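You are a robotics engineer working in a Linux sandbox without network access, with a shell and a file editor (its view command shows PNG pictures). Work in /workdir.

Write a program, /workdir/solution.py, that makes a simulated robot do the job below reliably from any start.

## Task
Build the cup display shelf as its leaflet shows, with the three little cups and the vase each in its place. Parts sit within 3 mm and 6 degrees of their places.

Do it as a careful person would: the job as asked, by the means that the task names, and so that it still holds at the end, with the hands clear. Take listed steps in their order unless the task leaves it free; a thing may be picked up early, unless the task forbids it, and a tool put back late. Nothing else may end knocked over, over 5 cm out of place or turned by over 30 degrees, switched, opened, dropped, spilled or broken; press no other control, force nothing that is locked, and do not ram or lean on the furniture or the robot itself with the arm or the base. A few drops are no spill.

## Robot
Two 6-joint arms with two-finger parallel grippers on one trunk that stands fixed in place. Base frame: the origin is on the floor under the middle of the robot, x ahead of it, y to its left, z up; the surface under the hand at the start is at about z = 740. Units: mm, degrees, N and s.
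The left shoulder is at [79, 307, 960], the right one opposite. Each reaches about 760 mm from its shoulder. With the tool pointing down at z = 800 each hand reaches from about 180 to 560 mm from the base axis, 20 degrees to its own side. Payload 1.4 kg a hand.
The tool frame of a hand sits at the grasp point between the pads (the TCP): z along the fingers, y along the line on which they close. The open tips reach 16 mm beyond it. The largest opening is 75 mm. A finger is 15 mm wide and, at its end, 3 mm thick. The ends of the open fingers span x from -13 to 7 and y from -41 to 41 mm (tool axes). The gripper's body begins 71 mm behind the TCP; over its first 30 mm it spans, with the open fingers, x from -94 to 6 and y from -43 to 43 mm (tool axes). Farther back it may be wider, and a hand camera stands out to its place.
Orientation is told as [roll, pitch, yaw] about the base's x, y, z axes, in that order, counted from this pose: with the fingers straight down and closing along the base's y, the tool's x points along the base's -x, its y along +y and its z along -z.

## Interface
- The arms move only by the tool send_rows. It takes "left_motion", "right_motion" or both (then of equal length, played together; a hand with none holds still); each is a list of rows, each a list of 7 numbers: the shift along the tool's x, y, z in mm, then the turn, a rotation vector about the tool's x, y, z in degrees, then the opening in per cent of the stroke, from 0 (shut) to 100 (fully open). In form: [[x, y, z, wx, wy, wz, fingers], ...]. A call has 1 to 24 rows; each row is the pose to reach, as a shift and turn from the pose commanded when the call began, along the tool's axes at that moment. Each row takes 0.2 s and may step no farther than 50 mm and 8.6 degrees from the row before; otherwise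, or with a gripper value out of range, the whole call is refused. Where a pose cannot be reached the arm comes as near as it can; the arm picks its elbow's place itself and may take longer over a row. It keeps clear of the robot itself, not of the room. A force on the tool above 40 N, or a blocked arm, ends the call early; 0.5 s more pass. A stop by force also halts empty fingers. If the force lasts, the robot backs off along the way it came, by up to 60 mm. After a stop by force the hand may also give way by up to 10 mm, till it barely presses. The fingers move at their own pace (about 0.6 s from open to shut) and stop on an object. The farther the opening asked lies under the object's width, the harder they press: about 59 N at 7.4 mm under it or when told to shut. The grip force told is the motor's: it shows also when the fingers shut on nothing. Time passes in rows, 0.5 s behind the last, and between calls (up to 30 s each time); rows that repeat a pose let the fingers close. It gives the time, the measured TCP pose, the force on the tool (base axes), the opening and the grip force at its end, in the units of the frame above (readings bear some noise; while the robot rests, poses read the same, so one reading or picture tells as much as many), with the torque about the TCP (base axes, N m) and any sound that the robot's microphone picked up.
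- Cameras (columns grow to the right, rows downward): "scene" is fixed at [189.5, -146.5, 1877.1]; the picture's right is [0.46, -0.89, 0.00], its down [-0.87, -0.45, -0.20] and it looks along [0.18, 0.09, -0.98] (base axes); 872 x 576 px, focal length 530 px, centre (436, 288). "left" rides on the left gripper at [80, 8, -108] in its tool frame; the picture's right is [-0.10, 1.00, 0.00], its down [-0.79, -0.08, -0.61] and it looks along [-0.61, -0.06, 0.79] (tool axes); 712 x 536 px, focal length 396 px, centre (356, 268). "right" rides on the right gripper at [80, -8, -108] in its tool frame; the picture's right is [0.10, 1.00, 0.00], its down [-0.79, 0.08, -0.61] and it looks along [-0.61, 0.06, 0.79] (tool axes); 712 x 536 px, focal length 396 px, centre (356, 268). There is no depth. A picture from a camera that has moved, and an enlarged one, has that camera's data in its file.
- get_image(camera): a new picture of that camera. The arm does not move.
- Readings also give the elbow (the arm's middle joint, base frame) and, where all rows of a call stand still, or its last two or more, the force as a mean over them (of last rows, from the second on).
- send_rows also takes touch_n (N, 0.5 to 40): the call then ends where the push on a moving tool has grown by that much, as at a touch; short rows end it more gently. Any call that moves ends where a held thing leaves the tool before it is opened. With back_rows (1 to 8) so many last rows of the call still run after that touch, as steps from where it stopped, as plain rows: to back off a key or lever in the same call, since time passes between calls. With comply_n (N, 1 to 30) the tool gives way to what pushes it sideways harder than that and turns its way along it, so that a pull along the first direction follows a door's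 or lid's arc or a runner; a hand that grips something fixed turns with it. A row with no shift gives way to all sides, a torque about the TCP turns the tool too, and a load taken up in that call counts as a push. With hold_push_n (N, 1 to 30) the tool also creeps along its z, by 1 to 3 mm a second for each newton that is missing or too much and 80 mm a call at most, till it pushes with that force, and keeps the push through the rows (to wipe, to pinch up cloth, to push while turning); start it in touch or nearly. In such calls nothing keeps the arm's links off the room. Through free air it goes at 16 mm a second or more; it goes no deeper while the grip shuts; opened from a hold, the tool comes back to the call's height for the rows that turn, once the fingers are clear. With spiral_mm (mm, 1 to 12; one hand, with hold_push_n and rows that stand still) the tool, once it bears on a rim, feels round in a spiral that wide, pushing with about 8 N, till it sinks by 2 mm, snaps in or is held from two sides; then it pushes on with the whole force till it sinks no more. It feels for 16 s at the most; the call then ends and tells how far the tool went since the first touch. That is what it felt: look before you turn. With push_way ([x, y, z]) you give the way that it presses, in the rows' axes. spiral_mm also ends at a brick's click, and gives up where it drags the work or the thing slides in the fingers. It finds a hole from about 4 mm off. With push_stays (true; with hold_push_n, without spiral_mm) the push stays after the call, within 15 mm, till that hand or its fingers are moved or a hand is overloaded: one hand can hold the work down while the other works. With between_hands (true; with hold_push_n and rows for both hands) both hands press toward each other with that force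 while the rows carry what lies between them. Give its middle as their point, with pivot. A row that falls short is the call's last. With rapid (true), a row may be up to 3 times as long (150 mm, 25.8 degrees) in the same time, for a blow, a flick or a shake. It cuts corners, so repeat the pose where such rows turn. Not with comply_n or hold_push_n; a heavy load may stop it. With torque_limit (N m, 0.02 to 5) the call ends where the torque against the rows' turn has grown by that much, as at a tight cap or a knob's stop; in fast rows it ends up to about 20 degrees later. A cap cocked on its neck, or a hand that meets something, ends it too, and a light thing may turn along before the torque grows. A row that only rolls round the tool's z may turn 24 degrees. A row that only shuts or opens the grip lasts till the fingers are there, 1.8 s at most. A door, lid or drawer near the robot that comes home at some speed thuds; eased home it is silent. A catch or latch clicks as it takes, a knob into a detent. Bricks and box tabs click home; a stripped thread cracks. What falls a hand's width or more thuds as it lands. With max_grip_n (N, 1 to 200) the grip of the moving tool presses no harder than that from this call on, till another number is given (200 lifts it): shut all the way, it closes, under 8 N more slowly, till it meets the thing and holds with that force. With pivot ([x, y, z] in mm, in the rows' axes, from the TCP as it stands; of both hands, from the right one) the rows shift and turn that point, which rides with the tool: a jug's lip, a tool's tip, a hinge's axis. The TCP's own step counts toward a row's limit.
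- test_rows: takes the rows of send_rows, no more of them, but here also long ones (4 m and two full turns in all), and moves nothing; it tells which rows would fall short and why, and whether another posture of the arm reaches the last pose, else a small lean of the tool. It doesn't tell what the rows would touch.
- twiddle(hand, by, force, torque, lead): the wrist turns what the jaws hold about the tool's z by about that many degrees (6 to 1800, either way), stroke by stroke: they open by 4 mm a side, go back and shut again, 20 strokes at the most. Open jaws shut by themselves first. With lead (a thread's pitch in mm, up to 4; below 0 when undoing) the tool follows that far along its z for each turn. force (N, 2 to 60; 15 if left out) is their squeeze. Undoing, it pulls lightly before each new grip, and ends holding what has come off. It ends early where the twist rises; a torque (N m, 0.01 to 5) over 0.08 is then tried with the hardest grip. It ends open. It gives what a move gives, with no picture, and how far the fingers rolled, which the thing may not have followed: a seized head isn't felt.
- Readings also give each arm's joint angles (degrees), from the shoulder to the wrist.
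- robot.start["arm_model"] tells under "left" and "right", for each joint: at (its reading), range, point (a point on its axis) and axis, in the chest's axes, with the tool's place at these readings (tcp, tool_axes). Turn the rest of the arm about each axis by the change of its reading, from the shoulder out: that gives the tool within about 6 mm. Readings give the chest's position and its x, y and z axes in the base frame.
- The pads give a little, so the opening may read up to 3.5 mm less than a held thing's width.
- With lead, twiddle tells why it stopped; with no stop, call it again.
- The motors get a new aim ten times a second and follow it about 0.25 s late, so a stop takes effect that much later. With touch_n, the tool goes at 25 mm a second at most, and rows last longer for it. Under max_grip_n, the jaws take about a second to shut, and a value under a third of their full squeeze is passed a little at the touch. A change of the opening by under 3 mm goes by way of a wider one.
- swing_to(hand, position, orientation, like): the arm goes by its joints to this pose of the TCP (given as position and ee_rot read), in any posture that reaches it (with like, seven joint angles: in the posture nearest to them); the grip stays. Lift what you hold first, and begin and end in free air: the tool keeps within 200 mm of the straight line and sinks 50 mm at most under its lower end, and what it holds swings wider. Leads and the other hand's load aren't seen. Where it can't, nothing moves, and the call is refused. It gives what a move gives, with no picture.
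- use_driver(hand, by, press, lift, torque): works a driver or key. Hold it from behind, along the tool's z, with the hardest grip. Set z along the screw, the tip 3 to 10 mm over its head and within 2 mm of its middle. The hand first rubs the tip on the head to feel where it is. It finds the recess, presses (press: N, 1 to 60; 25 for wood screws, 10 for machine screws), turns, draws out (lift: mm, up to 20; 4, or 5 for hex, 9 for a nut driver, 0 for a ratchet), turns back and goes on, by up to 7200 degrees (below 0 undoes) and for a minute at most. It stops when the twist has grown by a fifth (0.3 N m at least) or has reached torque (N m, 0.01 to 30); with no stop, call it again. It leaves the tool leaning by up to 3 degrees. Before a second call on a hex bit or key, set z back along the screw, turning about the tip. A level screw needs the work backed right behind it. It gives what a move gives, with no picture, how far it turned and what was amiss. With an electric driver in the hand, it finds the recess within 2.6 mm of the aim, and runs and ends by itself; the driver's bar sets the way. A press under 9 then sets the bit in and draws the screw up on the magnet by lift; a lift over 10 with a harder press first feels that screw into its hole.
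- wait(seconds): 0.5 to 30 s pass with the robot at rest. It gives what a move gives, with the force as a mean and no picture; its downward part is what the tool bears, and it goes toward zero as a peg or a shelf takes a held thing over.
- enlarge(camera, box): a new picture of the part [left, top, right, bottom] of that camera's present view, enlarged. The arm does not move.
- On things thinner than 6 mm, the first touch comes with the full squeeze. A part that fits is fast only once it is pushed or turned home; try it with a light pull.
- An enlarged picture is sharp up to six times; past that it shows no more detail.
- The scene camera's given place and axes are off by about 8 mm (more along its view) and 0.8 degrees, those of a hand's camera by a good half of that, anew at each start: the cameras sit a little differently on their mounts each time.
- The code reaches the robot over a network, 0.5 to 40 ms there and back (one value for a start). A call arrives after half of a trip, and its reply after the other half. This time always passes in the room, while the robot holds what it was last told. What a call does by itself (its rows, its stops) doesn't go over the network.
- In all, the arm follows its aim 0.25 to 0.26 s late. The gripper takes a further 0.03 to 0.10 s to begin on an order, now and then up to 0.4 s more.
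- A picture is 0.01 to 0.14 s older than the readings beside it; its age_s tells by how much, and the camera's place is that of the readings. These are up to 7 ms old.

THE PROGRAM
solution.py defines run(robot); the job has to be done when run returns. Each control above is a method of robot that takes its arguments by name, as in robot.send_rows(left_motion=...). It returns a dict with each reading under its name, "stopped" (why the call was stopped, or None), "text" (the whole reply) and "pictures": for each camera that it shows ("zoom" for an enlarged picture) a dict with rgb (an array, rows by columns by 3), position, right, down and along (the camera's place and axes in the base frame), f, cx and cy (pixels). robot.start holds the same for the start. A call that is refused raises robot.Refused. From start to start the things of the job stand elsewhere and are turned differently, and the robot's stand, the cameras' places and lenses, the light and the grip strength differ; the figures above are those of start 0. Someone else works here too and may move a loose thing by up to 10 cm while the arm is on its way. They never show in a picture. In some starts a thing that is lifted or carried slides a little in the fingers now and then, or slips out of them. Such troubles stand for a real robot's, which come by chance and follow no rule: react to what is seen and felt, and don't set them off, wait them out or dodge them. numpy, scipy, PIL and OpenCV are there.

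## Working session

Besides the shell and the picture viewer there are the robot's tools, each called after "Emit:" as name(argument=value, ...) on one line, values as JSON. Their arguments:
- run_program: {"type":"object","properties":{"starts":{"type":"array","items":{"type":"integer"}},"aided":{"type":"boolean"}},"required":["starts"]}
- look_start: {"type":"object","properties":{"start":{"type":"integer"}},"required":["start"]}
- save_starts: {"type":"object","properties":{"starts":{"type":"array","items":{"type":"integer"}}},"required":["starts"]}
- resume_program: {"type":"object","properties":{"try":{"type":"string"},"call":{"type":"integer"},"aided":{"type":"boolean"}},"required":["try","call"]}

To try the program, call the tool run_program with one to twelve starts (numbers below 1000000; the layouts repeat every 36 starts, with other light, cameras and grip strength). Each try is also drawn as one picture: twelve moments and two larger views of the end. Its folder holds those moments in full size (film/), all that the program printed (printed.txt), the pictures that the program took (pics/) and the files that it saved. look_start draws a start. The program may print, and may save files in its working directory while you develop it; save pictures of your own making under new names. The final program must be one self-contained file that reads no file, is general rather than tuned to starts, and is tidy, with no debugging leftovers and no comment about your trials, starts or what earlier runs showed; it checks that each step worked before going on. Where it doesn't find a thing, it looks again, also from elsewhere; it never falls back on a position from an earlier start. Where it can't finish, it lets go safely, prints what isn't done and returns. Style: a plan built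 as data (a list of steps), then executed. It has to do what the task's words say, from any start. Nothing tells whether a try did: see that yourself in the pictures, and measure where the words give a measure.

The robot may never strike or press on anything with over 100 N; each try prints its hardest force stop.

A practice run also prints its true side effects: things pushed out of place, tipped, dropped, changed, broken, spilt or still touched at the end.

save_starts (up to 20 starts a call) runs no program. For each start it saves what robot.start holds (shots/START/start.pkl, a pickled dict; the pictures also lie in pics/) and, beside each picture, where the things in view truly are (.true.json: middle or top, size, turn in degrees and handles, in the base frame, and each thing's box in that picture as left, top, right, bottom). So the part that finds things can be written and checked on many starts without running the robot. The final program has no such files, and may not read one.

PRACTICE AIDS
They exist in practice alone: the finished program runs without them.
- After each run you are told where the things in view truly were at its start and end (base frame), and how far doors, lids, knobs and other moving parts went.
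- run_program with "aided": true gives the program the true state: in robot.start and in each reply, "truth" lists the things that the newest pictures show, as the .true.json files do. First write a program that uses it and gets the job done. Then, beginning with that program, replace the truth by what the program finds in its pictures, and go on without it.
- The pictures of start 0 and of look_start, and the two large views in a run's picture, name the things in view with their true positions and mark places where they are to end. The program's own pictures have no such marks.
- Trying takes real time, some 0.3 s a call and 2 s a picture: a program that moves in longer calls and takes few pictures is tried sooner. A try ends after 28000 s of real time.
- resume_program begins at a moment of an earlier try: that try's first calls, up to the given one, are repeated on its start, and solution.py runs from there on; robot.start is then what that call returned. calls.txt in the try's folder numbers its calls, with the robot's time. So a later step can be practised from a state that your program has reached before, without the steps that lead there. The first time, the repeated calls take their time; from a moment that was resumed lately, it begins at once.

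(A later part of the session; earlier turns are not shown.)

```bash
cd /workdir && cat src/c_*.py src/d_*.py
```

```text
# ---------------------------------------------------------------- fitting shapes to pictures

RANDOM = np.random.default_rng(1)
BINS = 8
WEAKEST_EDGE = 0.3
HUES = {'red': (-8, 15, 1.5), 'brown': (15, 52, 1.0), 'pale': (38, 57, 0.55), 'yellow': (48, 72, 0.56)}


class Picture:
    def __init__(self, data):
        self.rgb, self.f = data['rgb'], data['f']
        self.centre = np.array([data['cx'], data['cy']]) - 0.5
        self.size = np.array(self.rgb.shape[1::-1])
        mix = np.float32([[0.3, 0.5, 0.2], [1.2, 0, -1.2], [1.2, -1.2, 0]])
        self.tones = cv2.transform(np.sqrt(self.rgb.astype(np.float32) + 8), mix)
        logs = np.log(cv2.GaussianBlur(self.rgb, (0, 0), 1).astype(np.float32) + 8)
        self.hues = cv2.transform(logs, np.float32([[1, -1, 0], [0, 1, -1], [0, 1, 0]]))
        self.edge_gaps = None

    def balance(self, table_pixels):
        """From now on colours are told against that of the table, which most of these pixels show."""
        hues = self.hues[self.cells(table_pixels)]
        grey = hues[(np.abs(hues[:, 0] + 0.05) < 0.15) & (np.abs(hues[:, 1]) < 0.2) & (hues[:, 2] > 4.3)]
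        self.hues -= np.median(grey, 0) if len(grey) > 20 else np.float32([-0.04, 0.02, 5])

    def coloured(self, pixels, colour):
        red, yellow, light = np.moveaxis(self.hues[self.cells(pixels)], -1, 0)
        strength, angle = np.hypot(red, yellow), np.arctan2(yellow, red) / DEG
        if colour == 'black':
            return (light < -0.35) & (strength < 0.14)
        if colour == 'table':
            return (strength < 0.04) & (light < 0.25)
        if colour == 'glaze':
            return (strength < 0.1) | (red < 0)
        low, high, most = HUES[colour]
        return (strength > 0.08) & (strength < most) & (angle > low) & (angle < high)

    def pixels(self, points):
        return points[..., :2] / np.maximum(points[..., 2:], 1) * self.f + self.centre

    def rays(self, pixels):
        return np.concatenate([(pixels - self.centre) / self.f, np.ones(pixels.shape[:-1] + (1,))], -1)

    def holds(self, points, border=4):
        uv = self.pixels(points)
        return (points[..., 2] > 25) & ((uv > border) & (uv < self.size - 1 - border)).all(-1)

    def cells(self, pixels):
        uv = (pixels + 0.5).astype(np.int32)
        return uv[..., 1].clip(0, self.size[1] - 1), uv[..., 0].clip(0, self.size[0] - 1)

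    def gap_to_edge(self, pixels, normals):
        """How many pixels away the nearest edge with about that normal is."""
        if self.edge_gaps is None:
            smooth = cv2.GaussianBlur(self.tones, (0, 0), 0.9)
            dx, dy = [(cv2.Sobel(smooth, -1, *d) * 25).astype(np.int16) for d in ((1, 0), (0, 1))]
            rows, cols = np.nonzero(cv2.Canny(dx, dy, 24, 44, L2gradient=True))
            slope = dx[rows, cols].astype(float) + 1j * dy[rows, cols]
            angle = np.angle((slope ** 2).sum(1)) / (2 * np.pi) * BINS
            self.edge_gaps = np.empty((BINS,) + self.rgb.shape[:2], np.float16)
            for b in range(BINS):
                blank = np.ones(self.rgb.shape[:2], np.uint8)
                near = np.abs((angle - b + BINS / 2) % BINS - BINS / 2) < 0.95
                blank[rows[near], cols[near]] = 0
                self.edge_gaps[b] = cv2.distanceTransform(blank, cv2.DIST_L2, 3).clip(max=99)
        bins = np.rint(np.arctan2(normals[..., 1], normals[..., 0]) / np.pi * BINS).astype(int) % BINS
        return self.edge_gaps[(bins, *self.cells(pixels))].astype(np.float32)

    def nearest_edge(self, pixels, normals, reach):
        """The offset along each normal to the likeliest edge, and that edge's strength."""
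        steps = np.arange(-reach - 1.25, reach + 1.3, 0.5)
        along = normals[:, None, ::-1] * (-1, 1)
        line = pixels[:, None] + normals[:, None] * steps[:, None]
        strips = [cv2.remap(self.tones, (line + along * k).astype(np.float32), None, cv2.INTER_CUBIC,
                            borderMode=cv2.BORDER_REPLICATE) for k in (-1.5, 0, 1.5)]
        profile = sum(strips) / 3
        rise = length(profile[:, 3:] - profile[:, :-3])
        askew = length(strips[2] - strips[0])
        steps = (steps[3:] + steps[:-3])[1:-1] / 2
        before, peak, after = rise[:, :-2], rise[:, 1:-1], rise[:, 2:]
        strength = (peak - (askew[:, 2:-3] + askew[:, 3:-2]) / 2) * ((peak >= before) & (peak > after))
        merit = np.sqrt(strength.clip(0, 2.5)) * np.exp(-0.5 * (steps / (0.6 * reach)) ** 2)
        best = np.arange(len(pixels)), merit.argmax(1)
        bend = np.minimum(before[best] - 2 * peak[best] + after[best], -1e-6)
        return steps[best[1]] + (0.25 * (before[best] - after[best]) / bend).clip(-0.3, 0.3), strength[best]


class Screens:
    """Things that hide others from a camera: posed solids, each grown by a margin, and balls."""

    def __init__(self, solids=(), balls=np.zeros((0, 4))):
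        self.solids = [(s, inv(T), grow) for s, T, grow in solids]
        self.bounds = np.array([[*moved(T, s.centre[None])[0], s.radius + max(grow, 0)] for s, T, grow in solids])
        self.balls = balls

    def hide(self, eye, points):
        hidden = self.crossed(self.balls, eye, points).any(0)
        if self.solids:
            for (solid, T, grow), near in zip(self.solids, self.crossed(self.bounds, eye, points)):
                near &= ~hidden
                if near.any():
                    hidden[near] = solid.blocks(moved(T, eye[None])[0], moved(T, points[near]), grow)
        return hidden

    @staticmethod
    def crossed(balls, eye, points):
        far, centres = length(points - eye), balls[:, :3] - eye
        ahead = centres @ ((points - eye) / far[:, None]).T
        t = ahead.clip(0, far)
        return (centres ** 2).sum(1)[:, None] - 2 * t * ahead + t * t < balls[:, 3:] ** 2


class Sight:
    """A rigid group of shapes before a camera.  Its pose is told in the camera's frame.

    stand: the group's pose in the room; around: screens in the room; fixed: screens that ride with
    the camera, in its frame.
    """

    def __init__(self, picture, group, stand=shift(0, 0, 2 * TABLE), around=Screens(), fixed=Screens()):
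        self.picture, self.group, self.around, self.fixed, self.stand = picture, group, around, fixed, stand
        self.own = Screens([(s, T, -0.9 if shape.profile is not None else -0.35)
                            for shape, T in group for s in shape.solids])

    def shown(self, pose, points):
        eye, keep = inv(pose)[:3, 3], self.picture.holds(moved(pose, points))
        keep[keep] = ~self.fixed.hide(np.zeros(3), moved(pose, points[keep]))
        keep[keep] = ~self.own.hide(eye, points[keep])
        keep[keep] = ~self.around.hide((self.stand @ inv(pose))[:3, 3], moved(self.stand, points[keep]))
        return keep

    def samples(self, pose, most=500, anywhere=False):
        """Visible points on the edges, the edges' directions there and the edges' numbers."""
        edges, numbers = [], []
        for shape, T in self.group:
            turned = shape.profile is not None
            lines = shape.outline(inv(pose @ T)[:3, 3]) if turned else shape.edges
            edges.append(moved(T, lines))
            numbers.append(len(numbers) * 1000 + np.arange(len(lines)) // (7 if turned else 1))
        edges, numbers = np.concatenate(edges), np.concatenate(numbers)
        edges += (TABLE + 0.9 - moved(self.stand, edges)[..., 2:]).clip(0, 2) * self.stand[2, :3]
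        ends = self.picture.pixels(moved(pose, edges))
        long = length(ends[:, 1] - ends[:, 0]).clip(1e-3, 900)
        counts = np.where(long > 1.2, np.maximum(long / max(4, long.sum() / most / 2), 1), 0).astype(int)
        which = np.repeat(np.arange(len(edges)), counts)
        share = (np.arange(len(which)) - (np.cumsum(counts) - counts)[which] + 0.5) / counts[which]
        ways = edges[which, 1] - edges[which, 0]
        points = edges[which, 0] + share[:, None] * ways
        keep = ~self.own.hide(inv(pose)[:3, 3], points) if anywhere else self.shown(pose, points)
        return points[keep], unit(ways[keep]), numbers[which][keep]

    def colour_share(self, pose):
        """The share of the group's visible surface that has its proper colour in the picture."""
        right = []
        for shape, T in self.group:
            points = moved(T, shape.core[self.shown(pose, moved(T, shape.skin))])
            right.append(self.picture.coloured(self.picture.pixels(moved(pose, points)), shape.colour))
        right = np.concatenate(right)
        return right.mean() if len(right) > 5 else 1.0

    def project(self, pose, points, ways):
        """Pixels, edge normals and how the pixels follow a small motion of the group."""
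        local = moved(pose, points)
        pixels = self.picture.pixels(local)
        normals = unit(self.picture.pixels(moved(pose, points + ways * 0.1)) - pixels)[:, ::-1] * (-1, 1)
        lens = np.zeros((len(points), 2, 3))
        lens[:, 0, 0] = lens[:, 1, 1] = 1
        lens[:, :, 2] = -local[:, :2] / local[:, 2:]
        slide = (lens * (self.picture.f / local[:, 2, None, None])) @ pose[:3, :3]
        return pixels, normals, np.concatenate([slide, np.cross(points[:, None], slide) * DEG], 2)

    def search(self, pose, root):
        """The likeliest motion of the group, in standard deviations, by a narrowing random search."""
        points, ways, _ = self.samples(pose, 120)
        best = np.zeros(root.shape[1])
        if len(points) < 6:
            return best
        pixels, normals, follow = self.project(pose, points, ways)
        follow = (follow @ root).reshape(-1, len(best))
        spread = follow.T @ follow / len(points)
        scale = np.sqrt(np.trace(spread))
        if scale < 1.2:
            return best
        tries = RANDOM.normal(size=(int(np.clip(scale * 150, 300, 2500)), len(best))) * 1.2
        tries[0], blur = 0, max(scale / 5, 1.5)
        while True:
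            gaps = self.picture.gap_to_edge(pixels + (tries @ follow.T).reshape(len(tries), -1, 2), normals)
            merit = 70 * (1 / (1 + (gaps / blur) ** 2)).mean(1) - 0.5 * (tries ** 2).sum(1)
            if blur < 1.0:
                return tries[merit.argmax()]
            seeds = tries[np.argsort(-merit)[:20]]
            step = np.linalg.cholesky(np.linalg.inv(np.eye(len(best)) + spread * (2.2 / blur) ** 2))
            tries = np.r_[seeds, np.repeat(seeds, 25, 0) + RANDOM.normal(size=(500, len(best))) @ step.T]
            blur *= 0.7

    def fit(self, pose, cov):
        """Fits the edges, starting from a pose with this covariance."""
        values, vectors = np.linalg.eigh(cov)
        root = vectors * np.sqrt(values.clip(0))
        z = self.search(pose, root)
        for reach in (3.5, 2.5, 2.0):
            found = pose @ motion(root @ z)
            points, ways, numbers = self.samples(found)
            if len(points) < 10:
                return None
            pixels, normals, follow = self.project(found, points, ways)
            offsets, strength = self.picture.nearest_edge(pixels, normals, reach)
            sharp = strength > WEAKEST_EDGE
            usable = sharp & ~crowded(pixels, normals)
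            slope = np.einsum('ni,nij->nj', normals, follow)
            model_error = 0.12 * self.picture.f / moved(found, points)[:, 2]
            start, rows = z, slope @ root
            for _ in range(5):
                miss = offsets - rows @ (z - start)
                trust = usable / (1 + (miss / (reach * 0.25)) ** 2) * (strength / 1.0).clip(0, 1)
                shared = np.bincount(numbers, trust)[numbers] / 2
                weight = trust / (0.1 + np.maximum(shared, 1) * (0.06 + model_error ** 2))
                z = np.linalg.solve(np.eye(6) + (rows.T * weight) @ rows, (rows.T * weight) @ (offsets + rows @ start))
        hits = sharp & (np.abs(offsets - rows @ (z - start)) < 0.9 + model_error)
        return Fit(pose @ motion(root @ z), (slope.T * weight) @ slope, hits.mean(), len(points), length(z))


def crowded(pixels, normals):
    """Which edge points have a parallel edge so close by that the two blur into one."""
    across = np.abs(normals @ pixels.T - (normals * pixels).sum(1)[:, None])
    ways = normals[:, ::-1] * (-1, 1)
    along = np.abs(ways @ pixels.T - (ways * pixels).sum(1)[:, None])
    return ((across > 0.6) & (across < 2.6) & (along < 4) & (np.abs(normals @ normals.T) > 0.97)).any(1)


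class Fit:
    """A fitted pose; match is the share of the visible edge points that lie on an edge in the picture."""

    def __init__(self, pose, information, match, count, surprise):
        self.pose, self.information, self.match, self.count, self.surprise = pose, information, match, count, surprise
        self.good = False


# ---------------------------------------------------------------- what is believed

class Guess:
    """An estimated vector or pose.  The error of a pose is told in its own axes."""

    def __init__(self, belief, value, at):
        self.belief, self.value, self.at = belief, value, at

    def rows(self):
        return np.eye(self.at.stop - self.at.start, len(self.belief.cov), self.at.start)

    def estimate(self):
        return self.value, self.rows()

    def nudge(self, change):
        self.value = self.value + change if self.value.ndim == 1 else self.value @ motion(change)

    def restart(self, value, sigma, rows=None):
        """A new value, whose error follows the other errors by these rows and has this noise of its own."""
        cov = self.belief.cov
        rows = 0 * self.rows() if rows is None else rows
        mixed = rows @ cov
        own = mixed @ rows.T + np.diag(np.square(sigma))
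        cov[self.at], cov[:, self.at] = mixed, mixed.T
        cov[self.at, self.at] = own
        self.value = value

    def loosen(self, sigma):
        self.belief.cov[self.at, self.at] += np.diag(np.square(sigma))


class Belief:
    """A Kalman filter over all guesses."""

    def __init__(self):
        self.cov, self.guesses = np.zeros((0, 0)), []

    def add(self, value, sigma):
        guess = Guess(self, np.array(value, float), slice(len(self.cov), len(self.cov) + len(sigma)))
        self.cov = np.pad(self.cov, (0, len(sigma)))
        self.guesses.append(guess)
        guess.loosen(sigma)
        return guess

    def spread(self, rows):
        return rows @ self.cov @ rows.T

    def learn(self, predict, fit):
        """Takes in a fit of the pose that predict() gives, with its rows."""
        pose, rows = predict()
        mixed, spread = self.cov @ rows.T, self.spread(rows)
        gain = mixed @ np.linalg.pinv(spread, 1e-9, hermitian=True)
        for _ in range(2):
            change = gain @ between(pose, fit.pose)
            for guess in self.guesses:
                guess.nudge(change[guess.at])
            pose = predict()[0]
        self.cov = self.cov - mixed @ np.linalg.solve(np.eye(6) + fit.information @ spread, fit.information) @ mixed.T
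        self.cov = (self.cov + self.cov.T) / 2


def composed(first, second):
    """The product of two estimated poses, each given with the rows that tell its error."""
    (A, a), (B, b) = first, second
    return A @ B, adjoint(inv(B)) @ a + b


def relative(first, second):
    """The second estimated pose as seen from the first."""
    (A, a), (B, b) = first, second
    return inv(A) @ B, b - adjoint(inv(B) @ A) @ a
```

```bash
cd /workdir && cat src/e_*.py
```

```text
class Hand:
    """An arm with its gripper and camera, and the errors between its readings and its true pose."""

    def __init__(self, name, belief):
        self.name, self.side = name, SIDES[name]
        self.base = belief.add(np.eye(4), [9, 7, 5, 0.8, 0.9, 0])
        self.offsets = belief.add(np.zeros(6), [2] * 6)
        self.sag = belief.add([0, 0.2, 0, 0.8, 0.2, 0], [0, 0.5, 0.6, 0.6, 0.4, 0])
        self.drift = belief.add(np.zeros(6), DRIFT)
        self.flange = belief.add(shift(2, 0, -1.5), [1.5, 1, 1.5, 0.4, 0.4, 0.7])
        self.mount = belief.add(MOUNTS[name], [5, 4, 6, 0.4, 0.4, 0.4])
        self.grip = belief.add(shift(*PAD), np.zeros(6))
        self.shoulder = shift(60, 300 * self.side, 960)
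        self.q = self.width = self.part = self.grasp = self.hold = None

    def read(self, reply):
        T = shift(*reply[self.name + '_position'])
        T[:3, :3] = Rotation.from_euler('xyz', reply[self.name + '_ee_rot'], degrees=True).as_matrix()
        q = joint_angles(self.side, T @ DOWN)
        told = np.delete(reply[self.name + '_joint angles'], 2) - np.array([0, 0, 90, 90, 90, 0])
        told *= (-self.side, 1, 1, 1, self.side, self.side)
        q += np.linalg.lstsq(np.r_[jacobian(self.side, q), np.eye(6)], np.r_[np.zeros(6), told - q], rcond=None)[0]
        if self.q is not None:
            way = np.abs(q - self.q).max()
            kept = np.exp(-way / 25)
            fresh = np.hypot(DRIFT * np.sqrt(1 - kept ** 2), PLAY * min(way / 0.3, 1))
            self.drift.restart(kept * self.drift.value, fresh, kept * self.drift.rows())
        self.q, self.width = q, reply[self.name + '_grip_width']

    @staticmethod
    def levers(q):
        """How gravity pulls on each joint."""
        a = q * DEG
        none, fore = 0 * a[..., 0], a[..., 1] + a[..., 2]
        return np.stack([none, np.sin(a[..., 1]), np.cos(fore), -np.sin(fore + a[..., 3]), -np.sin(a[..., 4]), none], -1)

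    def true_angles(self, q):
        return q + self.offsets.value + self.drift.value + self.sag.value * self.levers(q)

    def stand(self):
        return self.shoulder @ self.base.value @ inv(self.shoulder)

    def pose(self, q=None):
        """The true pose of the tool at these readings."""
        return self.stand() @ tool_pose(self.side, self.true_angles(self.q if q is None else q)) @ self.flange.value

    def readings(self, T):
        """The joint readings at which the tool truly has these poses."""
        a = joint_angles(self.side, inv(self.stand()) @ T @ inv(self.flange.value))
        q = 2 * a - self.true_angles(a)
        return q + a - self.true_angles(q)

    def balls(self, q=None):
        out = arm_balls(self.side, self.true_angles(self.q if q is None else q))
        out[..., :3] = moved(self.stand(), out[..., :3])
        return out

    def tool(self):
        a = self.true_angles(self.q)
        rows = self.offsets.rows() + self.drift.rows() + self.levers(self.q)[:, None] * self.sag.rows()
        arm = inv(self.shoulder) @ tool_pose(self.side, a), jacobian(self.side, a) @ rows
        return composed(composed((self.shoulder @ self.base.value, self.base.rows()), arm), self.flange.estimate())

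    def camera(self):
        return composed(self.tool(), self.mount.estimate())

    def carried(self):
        """The pose of the held part in the tool's frame."""
        return self.grip.value @ self.hold


class Part:
    def __init__(self, name, shape, belief):
        self.name, self.shape = name, shape
        self.guess = belief.add(shape.rests(False)[0], np.zeros(6))
        self.support = self.hand = None
        self.found = self.built = self.fallen = False
        self.last_fit = None
        self.tint = np.zeros(3)

    def estimate(self):
        if self.hand is None:
            return self.guess.estimate()
        held = composed(self.hand.tool(), self.hand.grip.estimate())
        return composed(held, (self.hand.hold, 0 * held[1]))

    @property
    def pose(self):
        return self.guess.value if self.hand is None else self.hand.pose() @ self.hand.carried()

    def shown(self):
        """Whether the last picture showed it where it is believed to be."""
        return self.found and self.last_fit is not None and self.last_fit.good

    @property
    def middle(self):
        return moved(self.pose, self.shape.centre[None])[0]


DRIFT = np.array([0.14, 0.1, 0.1, 0.1, 0.12, 0.12])
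PLAY = np.array([0.08, 0.04, 0.04, 0.05, 0.05, 0.05])
GRIPPED = [1.2, 0.5, 1.2, 0.8, 2, 0.8]
SEATED = [0.35, 0.35, 0.15, 0.15, 0.3, 0.9]
RATTLE = [0.08, 0.08, 0.02, 0.03, 0.08, 0.1]
NUDGED = np.array([2, 2, 1.2, 1, 2.5, 2])
SLID = np.array([2.5, 0.3, 2.5, 0.6, 5, 0.6])
WORK_AREA = ((190, 760), (-600, 540))
CELL = 10
CELLS = grid(np.arange(170, 800, CELL), np.arange(-660, 600, CELL), [TABLE + 1])
CELL_COLUMNS = len(np.unique(CELLS[:, 1]))
GLAZES = {'green': (-0.09, 0.07), 'blue': (-0.1, -0.15), 'white': (0.025, 0.015)}


class View:
    """A picture together with the camera that took it."""

    def __init__(self, world, data, hand):
        self.world, self.hand, self.picture = world, hand, Picture(data)
        self.camera = hand.camera if hand else world.scene.estimate
        table = moved(inv(self.camera()[0]), CELLS[::7])
        table = table[self.picture.holds(table)]
        self.picture.balance(self.picture.pixels(table[~self.fixed([]).hide(np.zeros(3), table)]))

    def riding(self, without):
        """The solids that ride with the camera, in its frame."""
        if not self.hand:
            return []
        solids = [(s, T, 1.0) for s, T in gripper_solids(self.hand.width)]
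        if self.hand.part and self.hand.part not in without:
            solids += [(s, self.hand.carried(), 1.0) for s in self.hand.part.shape.solids]
        return [(s, inv(self.hand.mount.value) @ T, grow) for s, T, grow in solids]

    def standing(self, without):
        """The other solids and balls that may hide something, in the room's frame."""
        solids, spheres = [(PLATFORM, np.eye(4), 5)], []
        for part in self.world.parts:
            if part.found and part not in without and (part.hand is None or part.hand is not self.hand):
                solids += [(s, T, -0.35) for T in [part.pose] for s in part.shape.solids]
        for hand in self.world.hands:
            spheres.append(hand.balls()[:8 if hand is self.hand else None] + (0, 0, 0, 4))
            if hand is not self.hand:
                solids += [(s, tool @ T, 4) for tool in [hand.pose()] for s, T in gripper_solids(hand.width)]
        return solids, np.concatenate(spheres)

    def fixed(self, without):
        return Screens(self.riding(without))

    def sight(self, parts):
        """A sight of these parts, as one group in the frame of the first."""
        stand = parts[0].pose
        group = [(part.shape, inv(stand) @ part.pose) for part in parts]
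        return Sight(self.picture, group, stand, Screens(*self.standing(parts)), self.fixed(parts))

    def cover(self, without):
        """Which pixels show the robot or a part that is already known."""
        mask = np.zeros(self.picture.rgb.shape[:2], np.uint8)
        to_camera = inv(self.camera()[0])
        solids, spheres = self.standing(without)
        for solid, T, _ in self.riding(without) + [(s, to_camera @ T, grow) for s, T, grow in solids]:
            corners = moved(T, solid.corners)
            if corners[:, 2].max() > 10:
                corners[:, 2] = corners[:, 2].clip(10)
                cv2.fillConvexPoly(mask, cv2.convexHull(self.picture.pixels(corners).astype(np.int32)), 1)
        for centre, radius in zip(moved(to_camera, spheres[:, :3]), spheres[:, 3]):
            if centre[2] > radius:
                u, v = self.picture.pixels(centre)
                cv2.circle(mask, (int(u), int(v)), int(radius * self.picture.f / centre[2]), 1, -1)
        return cv2.dilate(mask, np.ones((5, 5), np.uint8)) > 0

    def candidates(self, sight, rest, cover, around):
        """A few poses on the table where the colours and the upper edges of a group fit the picture."""
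        picture, to_camera = self.picture, inv(self.camera()[0])
        shape = sight.group[0][0]
        skins = [(s.colour, moved(rest @ T, s.core)) for s, T in sight.group]
        skins = [(colour, p[RANDOM.choice(len(p), max(20 // len(skins), 4))]) for colour, p in skins]
        lines = moved(rest, shape.edges if shape.profile is None else shape.outline(rest[2, :3] * 1e4))
        long = length(lines[:, 1] - lines[:, 0])
        lines = lines[RANDOM.choice(len(lines), 300, p=long / long.sum())]
        ways = unit(lines[:, 1] - lines[:, 0])
        rim = lines[:, 0] + RANDOM.random((300, 1)) * (lines[:, 1] - lines[:, 0])
        upper = (shape.distance(moved(inv(rest), rim + (0, 0, 2.5))) > 0.4) & (np.abs(ways[:, 2]) < 0.9)
        rim, ways = rim[upper][:36], ways[upper][:36]

        def poses(x):
            return shift(x[:, 0], x[:, 1], 0) @ turn(Z, x[:, 2])

        def merit(x, blur):
            T = to_camera @ poses(x)
            total = 0
            for colour, points in skins:
                local = moved(T, points)
                pixels = picture.pixels(local)
                hidden = cover[picture.cells(pixels)] | ~picture.holds(local)
                total += np.where(hidden, 0.3, picture.coloured(pixels, colour)).mean(1) / len(skins)
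            local = moved(T, rim)
            pixels = picture.pixels(local)
            normals = (picture.pixels(moved(T, rim + ways)) - pixels)[..., ::-1] * (-1, 1)
            gaps = picture.gap_to_edge(pixels, normals) * local[..., 2] / picture.f
            hidden = cover[picture.cells(pixels)] | ~picture.holds(local)
            return 0.6 * total + np.where(hidden, 0.25, 1 / (1 + (gaps / blur) ** 2)).mean(1)

        area = WORK_AREA if around is None else [(c - 140, c + 140) for c in around[:2]]
        spots = grid(*[np.arange(a, b, 5) for a, b in area], [moved(rest, shape.centre[None])[0, 2]])
        local = moved(to_camera, spots)
        pixels = picture.pixels(local)
        spots = spots[picture.holds(local) & ~cover[picture.cells(pixels)] & picture.coloured(pixels, shape.colour)]
        if len(spots) < 4:
            return []
        count = int(np.clip(len(spots) * 12, 1500, 7000))
        spots = RANDOM.normal(spots[RANDOM.choice(len(spots), count), :2], 0.15 * shape.radius)
        x = np.c_[spots, RANDOM.uniform(0, 360, count)]
        for blur in (11, 8, 6, 4.5, 3.2, 2.2)[2 * (shape.radius < 100):]:
            x = x[np.argsort(-merit(x, blur))]
            x = x[np.sort(np.unique(np.floor(x / (14, 14, 45)), axis=0, return_index=True)[1])[:int(blur * 12)]]
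            step = 0.7 * blur * np.array([1, 1, 70 / shape.radius])
            x = np.r_[x, np.repeat(x, 14, 0) + RANDOM.normal(size=(14 * len(x), 3)) * step]
        merits, out = merit(x, 2.0), []
        while len(out) < 3 and merits.max() > 0.8:
            best = x[merits.argmax()]
            out.append(poses(best[None])[0] @ rest)
            merits[length(x[:, :2] - best[:2]) < 0.5 * shape.radius] = 0
        return out


class World:
    """All parts, both arms and the fixed camera, kept up to date from pictures."""

    def __init__(self, start):
        self.belief = Belief()
        self.hands = [Hand(name, self.belief) for name in SIDES]
        self.read(start)
        data = start['pictures']['scene']
        camera = shift(*data['position'])
        camera[:3, :3] = Rotation.from_matrix(np.array([data['right'], data['down'], data['along']]).T).as_matrix()
        self.scene = self.belief.add(camera, [6, 6, 9, 0.6, 0.6, 0.6])
        self.parts = [Part(name, shape, self.belief) for name, shape in KIT]
        self.plinth, self.holder = self.parts[:2]
        for (x, y), shape in HOLDER_SLOTS.items():
            if shape:
                upright = next(p for p in self.parts if p.shape is shape and not p.support)
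                self.rest_on(upright, self.holder, self.holder.pose @ shift(x, y, HOLDER.top), [0.6, 0.6, 0.1, 0.3, 0.5, 2])
        self.bare, self.seen = np.zeros(len(CELLS)), np.zeros(len(CELLS))
        self.walls, self.kit_area = [box((570, 900), (-900, 900), (TABLE, TABLE + 330))], None

    @property
    def floor(self):
        """The height that the arms stay above: that of the tallest part, while its place is not known."""
        return TABLE if self.kit_area and self.holder.found else TABLE + 150

    def read(self, reply):
        for hand in self.hands:
            hand.read(reply)

    def standing(self, without=None):
        """The parts whose places are known and that are not in a hand."""
        return [p for p in self.parts if p.found and p.hand is None and p is not without]

    def family(self, part):
        """A part and everything that stands on it."""
        return [part] + [p for child in self.parts if child.support is part for p in self.family(child)]

    def base_of(self, part):
        return self.base_of(part.support) if part.support else part

    def rest_on(self, part, support, pose, sigma):
        part.support = support
        part.guess.restart(pose, sigma, adjoint(inv(pose) @ support.pose) @ support.guess.rows() if support else None)

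    def take(self, hand, part, grasp):
        """The fingers have shut on a part: they square it between them, but leave it free to lie off along the pads."""
        pads = part.pose @ grasp.pose @ shift(*PAD)
        off = between(pads, hand.pose() @ shift(*PAD)) * (1, 0, 1, 0, 1, 0)
        hand.grip.restart(shift(*PAD), GRIPPED)
        hand.part, hand.grasp, hand.hold = part, grasp, inv(grasp.pose @ shift(*PAD) @ motion(off))
        if part.support:
            self.shake(part.support, 0.8, 0.4)
        part.hand, part.support, part.built = hand, None, False

    def leave(self, part, support, pose, sigma):
        hand = part.hand
        hand.part = part.hand = None
        self.rest_on(part, support, pose, sigma)

    def lose(self, part):
        if part.hand:
            self.leave(part, None, part.pose, np.zeros(6))
        for lost in self.family(part):
            lost.found = False
        part.support, part.built, part.fallen = None, False, part.shape.falls != []

    def shake(self, part, slide, swivel):
        """The part may have slid on the table by about so much, with all that stands on it."""
        rows = sum(p.guess.rows().T @ adjoint(inv(p.pose) @ shift(*part.middle)) for p in self.family(part))
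        self.belief.cov += (rows * np.square([slide, slide, 0, 0, 0, swivel])) @ rows.T
        for rider in self.family(part)[1:]:
            rider.guess.loosen(RATTLE)

    def study(self, view):
        """Fits every part that the picture should show, the best visible first."""
        camera = view.camera()[0]
        shown = []
        for part in self.parts:
            part.last_fit = None
            if part.found and view.picture.holds(moved(inv(camera) @ part.pose, part.shape.skin)).any():
                shown.append((len(view.sight([part]).samples(inv(camera) @ part.pose)[0]), part))
        doubtful = [part for count, part in sorted(shown, key=lambda s: -s[0]) if count >= 18 and not self.follow(view, part)]
        for part in doubtful:
            if not self.follow(view, part):
                self.doubt(view, part)

    def follow(self, view, part, usual=None):
        """Fits a part where it is believed to be; tells whether it is there."""
        def predict():
            return relative(view.camera(), part.estimate())

        pose, rows = predict()
        sight = view.sight([part])
        fit = part.last_fit = sight.fit(pose, self.belief.spread(rows))
        if fit is None:
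            return False
        fit.good = (fit.match >= (usual or part.shape.usual) and fit.surprise < 5.5
                    and (fit.match > 0.88 or sight.colour_share(fit.pose) > 0.55))
        if fit.good:
            self.belief.learn(predict, fit)
            if part.shape is CUP:
                wall = np.r_[ring(22.8, 24, 24), ring(21.8, 32, 24)]
                pixels = view.picture.pixels(moved(fit.pose, wall[sight.shown(fit.pose, wall)]))
                hues = view.picture.hues[view.picture.cells(pixels)][:, :2]
                part.tint += np.r_[hues.sum(0), len(hues)] * (view.picture.f / fit.pose[2, 3]) ** 2
        return fit.good

    def doubt(self, view, part):
        """A part does not show well where it should.  It may have been moved, or only be hard to see."""
        fit = part.last_fit
        if fit is None:
            return
        better = max(fit.match + 0.12, part.shape.usual - 0.05)
        if part.hand or part.support:
            guess, sigma = (part.hand.grip, SLID) if part.hand else (part.guess, NUDGED)
            for scale in (1, 3) if fit.count > 40 else ():
                before = self.belief.cov.copy()
                guess.loosen(scale * sigma)
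                if self.follow(view, part, better):
                    return
                self.belief.cov = before
        elif self.detect(view, part, part.middle, better):
            return
        if self.follow(view, part, part.shape.usual - 0.15):
            return
        alone = Sight(view.picture, [(part.shape, np.eye(4))])
        if part.support is None and part.hand is None and fit.count > max(45, 0.7 * len(alone.samples(fit.pose)[0])):
            if fit.match < 0.45 and view.sight([part]).colour_share(fit.pose) < (2 if part.shape is CUP else 0.7):
                for lost in self.family(part):
                    lost.found = False

    def detect(self, view, part, around=None, least=0.0):
        """Looks for a part on the table, anywhere or around a place; tells whether it was found."""
        family, shape = self.family(part), part.shape
        sight, cover = view.sight(family), view.cover(family)
        camera, rows = view.camera()
        others = [(p.shape, inv(p.pose)) for p in self.standing() if p not in family]
        others += [(wall, np.eye(4)) for wall in self.walls if self.kit_area]
        poses = [pose for rest in shape.rests(part.fallen) for pose in view.candidates(sight, rest, cover, around)]
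        results = []
        for pose in poses + [pose @ HALF_TURN for pose in poses if len(shape.twins) == 1]:
            if any(thing.distance(moved(T @ pose, shape.skin)).min() < -6 for thing, T in others):
                continue
            level = adjoint(inv(pose) @ shift(*pose[:3, 3]))
            spread = level.T @ self.belief.spread(adjoint(inv(pose) @ camera) @ rows) @ level
            spread[[0, 1, 5]] = spread[:, [0, 1, 5]] = 0
            spread = level @ (spread + np.diag(np.square([3, 3, 0, 0, 0, shape.swivel(pose)]))) @ level.T
            sight.stand = pose
            fit = sight.fit(inv(camera) @ pose, spread + np.diag(np.square([0, 0, *shape.wobble, 0])))
            if fit and fit.match - 0.35 * max(0.85 - sight.colour_share(fit.pose), 0) > max(shape.usual + 0.04, least):
                whole = Sight(view.picture, sight.group).samples(fit.pose, anywhere=True)[0]
                if (fit.count > np.clip(0.72 * len(whole), 24, 240) and self.stands_free(view, sight, cover)
                        and (shape is not PLINTH or self.right_way_round(sight, fit.pose))):
                    results.append((fit.match, pose, fit))
        if not results:
            return False
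        _, pose, fit = max(results, key=lambda r: r[0])
        change = pose @ inv(part.pose)
        for p in family:
            p.guess.value, p.found = change @ p.guess.value, True
        if len(family) == 1:
            part.guess.restart(pose, [0, 0, *shape.wobble, 0] if pose[2, 2] > 0.9 else [0.5, 0.5, 0.5, 1, 1, 1])
        part.tint = np.zeros(3)
        self.shake(part, 40, 5 * shape.swivel(pose))
        self.belief.learn(lambda: relative(view.camera(), part.estimate()), fit)
        for p in family:
            self.follow(view, p, p.shape.usual - 0.05)
        return True

    @staticmethod
    def right_way_round(sight, pose):
        """Whether the plinth's middle slot, which lies off centre, is on the side where it should be."""
        if len(sight.group) > 1:
            return True
        points, picture = grid((PLINTH.slots[1], -PLINTH.slots[1]), (-5, 0, 5), [PLINTH.top]), sight.picture
        light = picture.hues[picture.cells(picture.pixels(moved(pose, points)))][:, 2]
        return sight.shown(pose, points).all() and light[:3].mean() < light[3:].mean() - 0.2

    @staticmethod
    def stands_free(view, sight, cover):
        """Whether a small thing is surrounded by table, and so is not a print or a piece of something else."""
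        shape = sight.group[0][0]
        middle = moved(sight.stand, shape.centre[None])[0]
        local = moved(inv(view.camera()[0]), ring(shape.radius + 16, TABLE, 40) + (*middle[:2], 0))
        pixels = view.picture.pixels(local[view.picture.holds(local)])
        pixels = pixels[~cover[view.picture.cells(pixels)]]
        return shape.radius > 60 or len(pixels) < 5 or view.picture.coloured(pixels, 'table').mean() > 0.4

    def detect_missing(self, view):
        failed = []
        for part in self.parts:
            if not part.found and part.support is None and (part.shape, part.fallen) not in failed:
                if not self.detect(view, part):
                    failed.append((part.shape, part.fallen))

    def find_camera(self, view):
        """Learns where a hand's camera sits from the outline of the fingers."""
        mount = view.hand.mount

        def predict():
            return relative(mount.estimate(), (np.eye(4), 0 * mount.rows()))

        pose, rows = predict()
        fit = Sight(view.picture, [(Fingers(view.hand.width), np.eye(4))]).fit(pose, self.belief.spread(rows))
        if fit and fit.match > 0.75:
            self.belief.learn(predict, fit)
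        return bool(fit and fit.match > 0.75)

    def map_table(self, view):
        """Counts for each cell of the table how often it was in view, and how often it looked bare."""
        picture, local = view.picture, moved(inv(view.camera()[0]), CELLS)
        pixels = picture.pixels(local)
        cover = cv2.dilate(view.cover([]).astype(np.uint8), np.ones((13, 13), np.uint8))
        seen = picture.holds(local) & (cover[picture.cells(pixels)] == 0)
        gap = np.min([picture.gap_to_edge(pixels, np.array(n)) for n in ((1, 0), (1, 1), (0, 1), (-1, 1))], 0)
        self.seen += seen
        self.bare += seen & picture.coloured(pixels, 'table') & (gap * local[:, 2] / picture.f > 0.6 * CELL)

    def find_walls(self):
        """Whatever stands behind the work area is taken as a wall that begins where the bare table ends."""
        xs, ys = np.unique(CELLS[:, 0]), np.unique(CELLS[:, 1])
        taken = ((self.bare < 0.5 * self.seen) & (CELLS[:, 0] > 520)).reshape(len(xs), len(ys))
        front = np.where(taken.any(0), xs[taken.argmax(0)], xs[-1])
        nearest = max(p.middle[0] for p in self.parts if p.found) + 25
        spread = np.concatenate([moved(p.pose, p.shape.corners) for p in self.parts if p.found])
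        self.kit_area = box(*np.array([spread.min(0), spread.max(0)]).T[:2], (0, 2 * TABLE))
        self.walls = []
        for i in range(0, len(ys), 9):
            x = max(np.median(front[max(i - 2, 0):i + 11]), nearest)
            lean = [(x + far + 0.15 * z, y, TABLE + z) for far in (0, 300) for y in (ys[i], ys[i] + 90) for z in (0, 310)]
            self.walls.append(Solid(lean))

    def cup(self, glaze):
        """The cup whose colour is most like this glaze, given that each glaze occurs once."""
        cups = [p for p in self.parts if p.shape is CUP]
        tints = np.array([p.tint[:2] / max(p.tint[2], 1e-6) for p in cups])
        order = max(itertools.permutations(GLAZES), key=lambda names: (tints * [GLAZES[n] for n in names]).sum())
        return cups[order.index(glaze)]


KIT = [('plinth', PLINTH), ('holder', HOLDER), ('four-slot board', FOUR_SLOT), ('three-slot board', THREE_SLOT),
       ('top board', TOP_BOARD), ('vase', VASE)] + [('tall upright', TALL)] * 2 + [('short upright', SHORT)] * 4 \
    + [('crest', CREST)] * 2 + [('cup', CUP)] * 3
```

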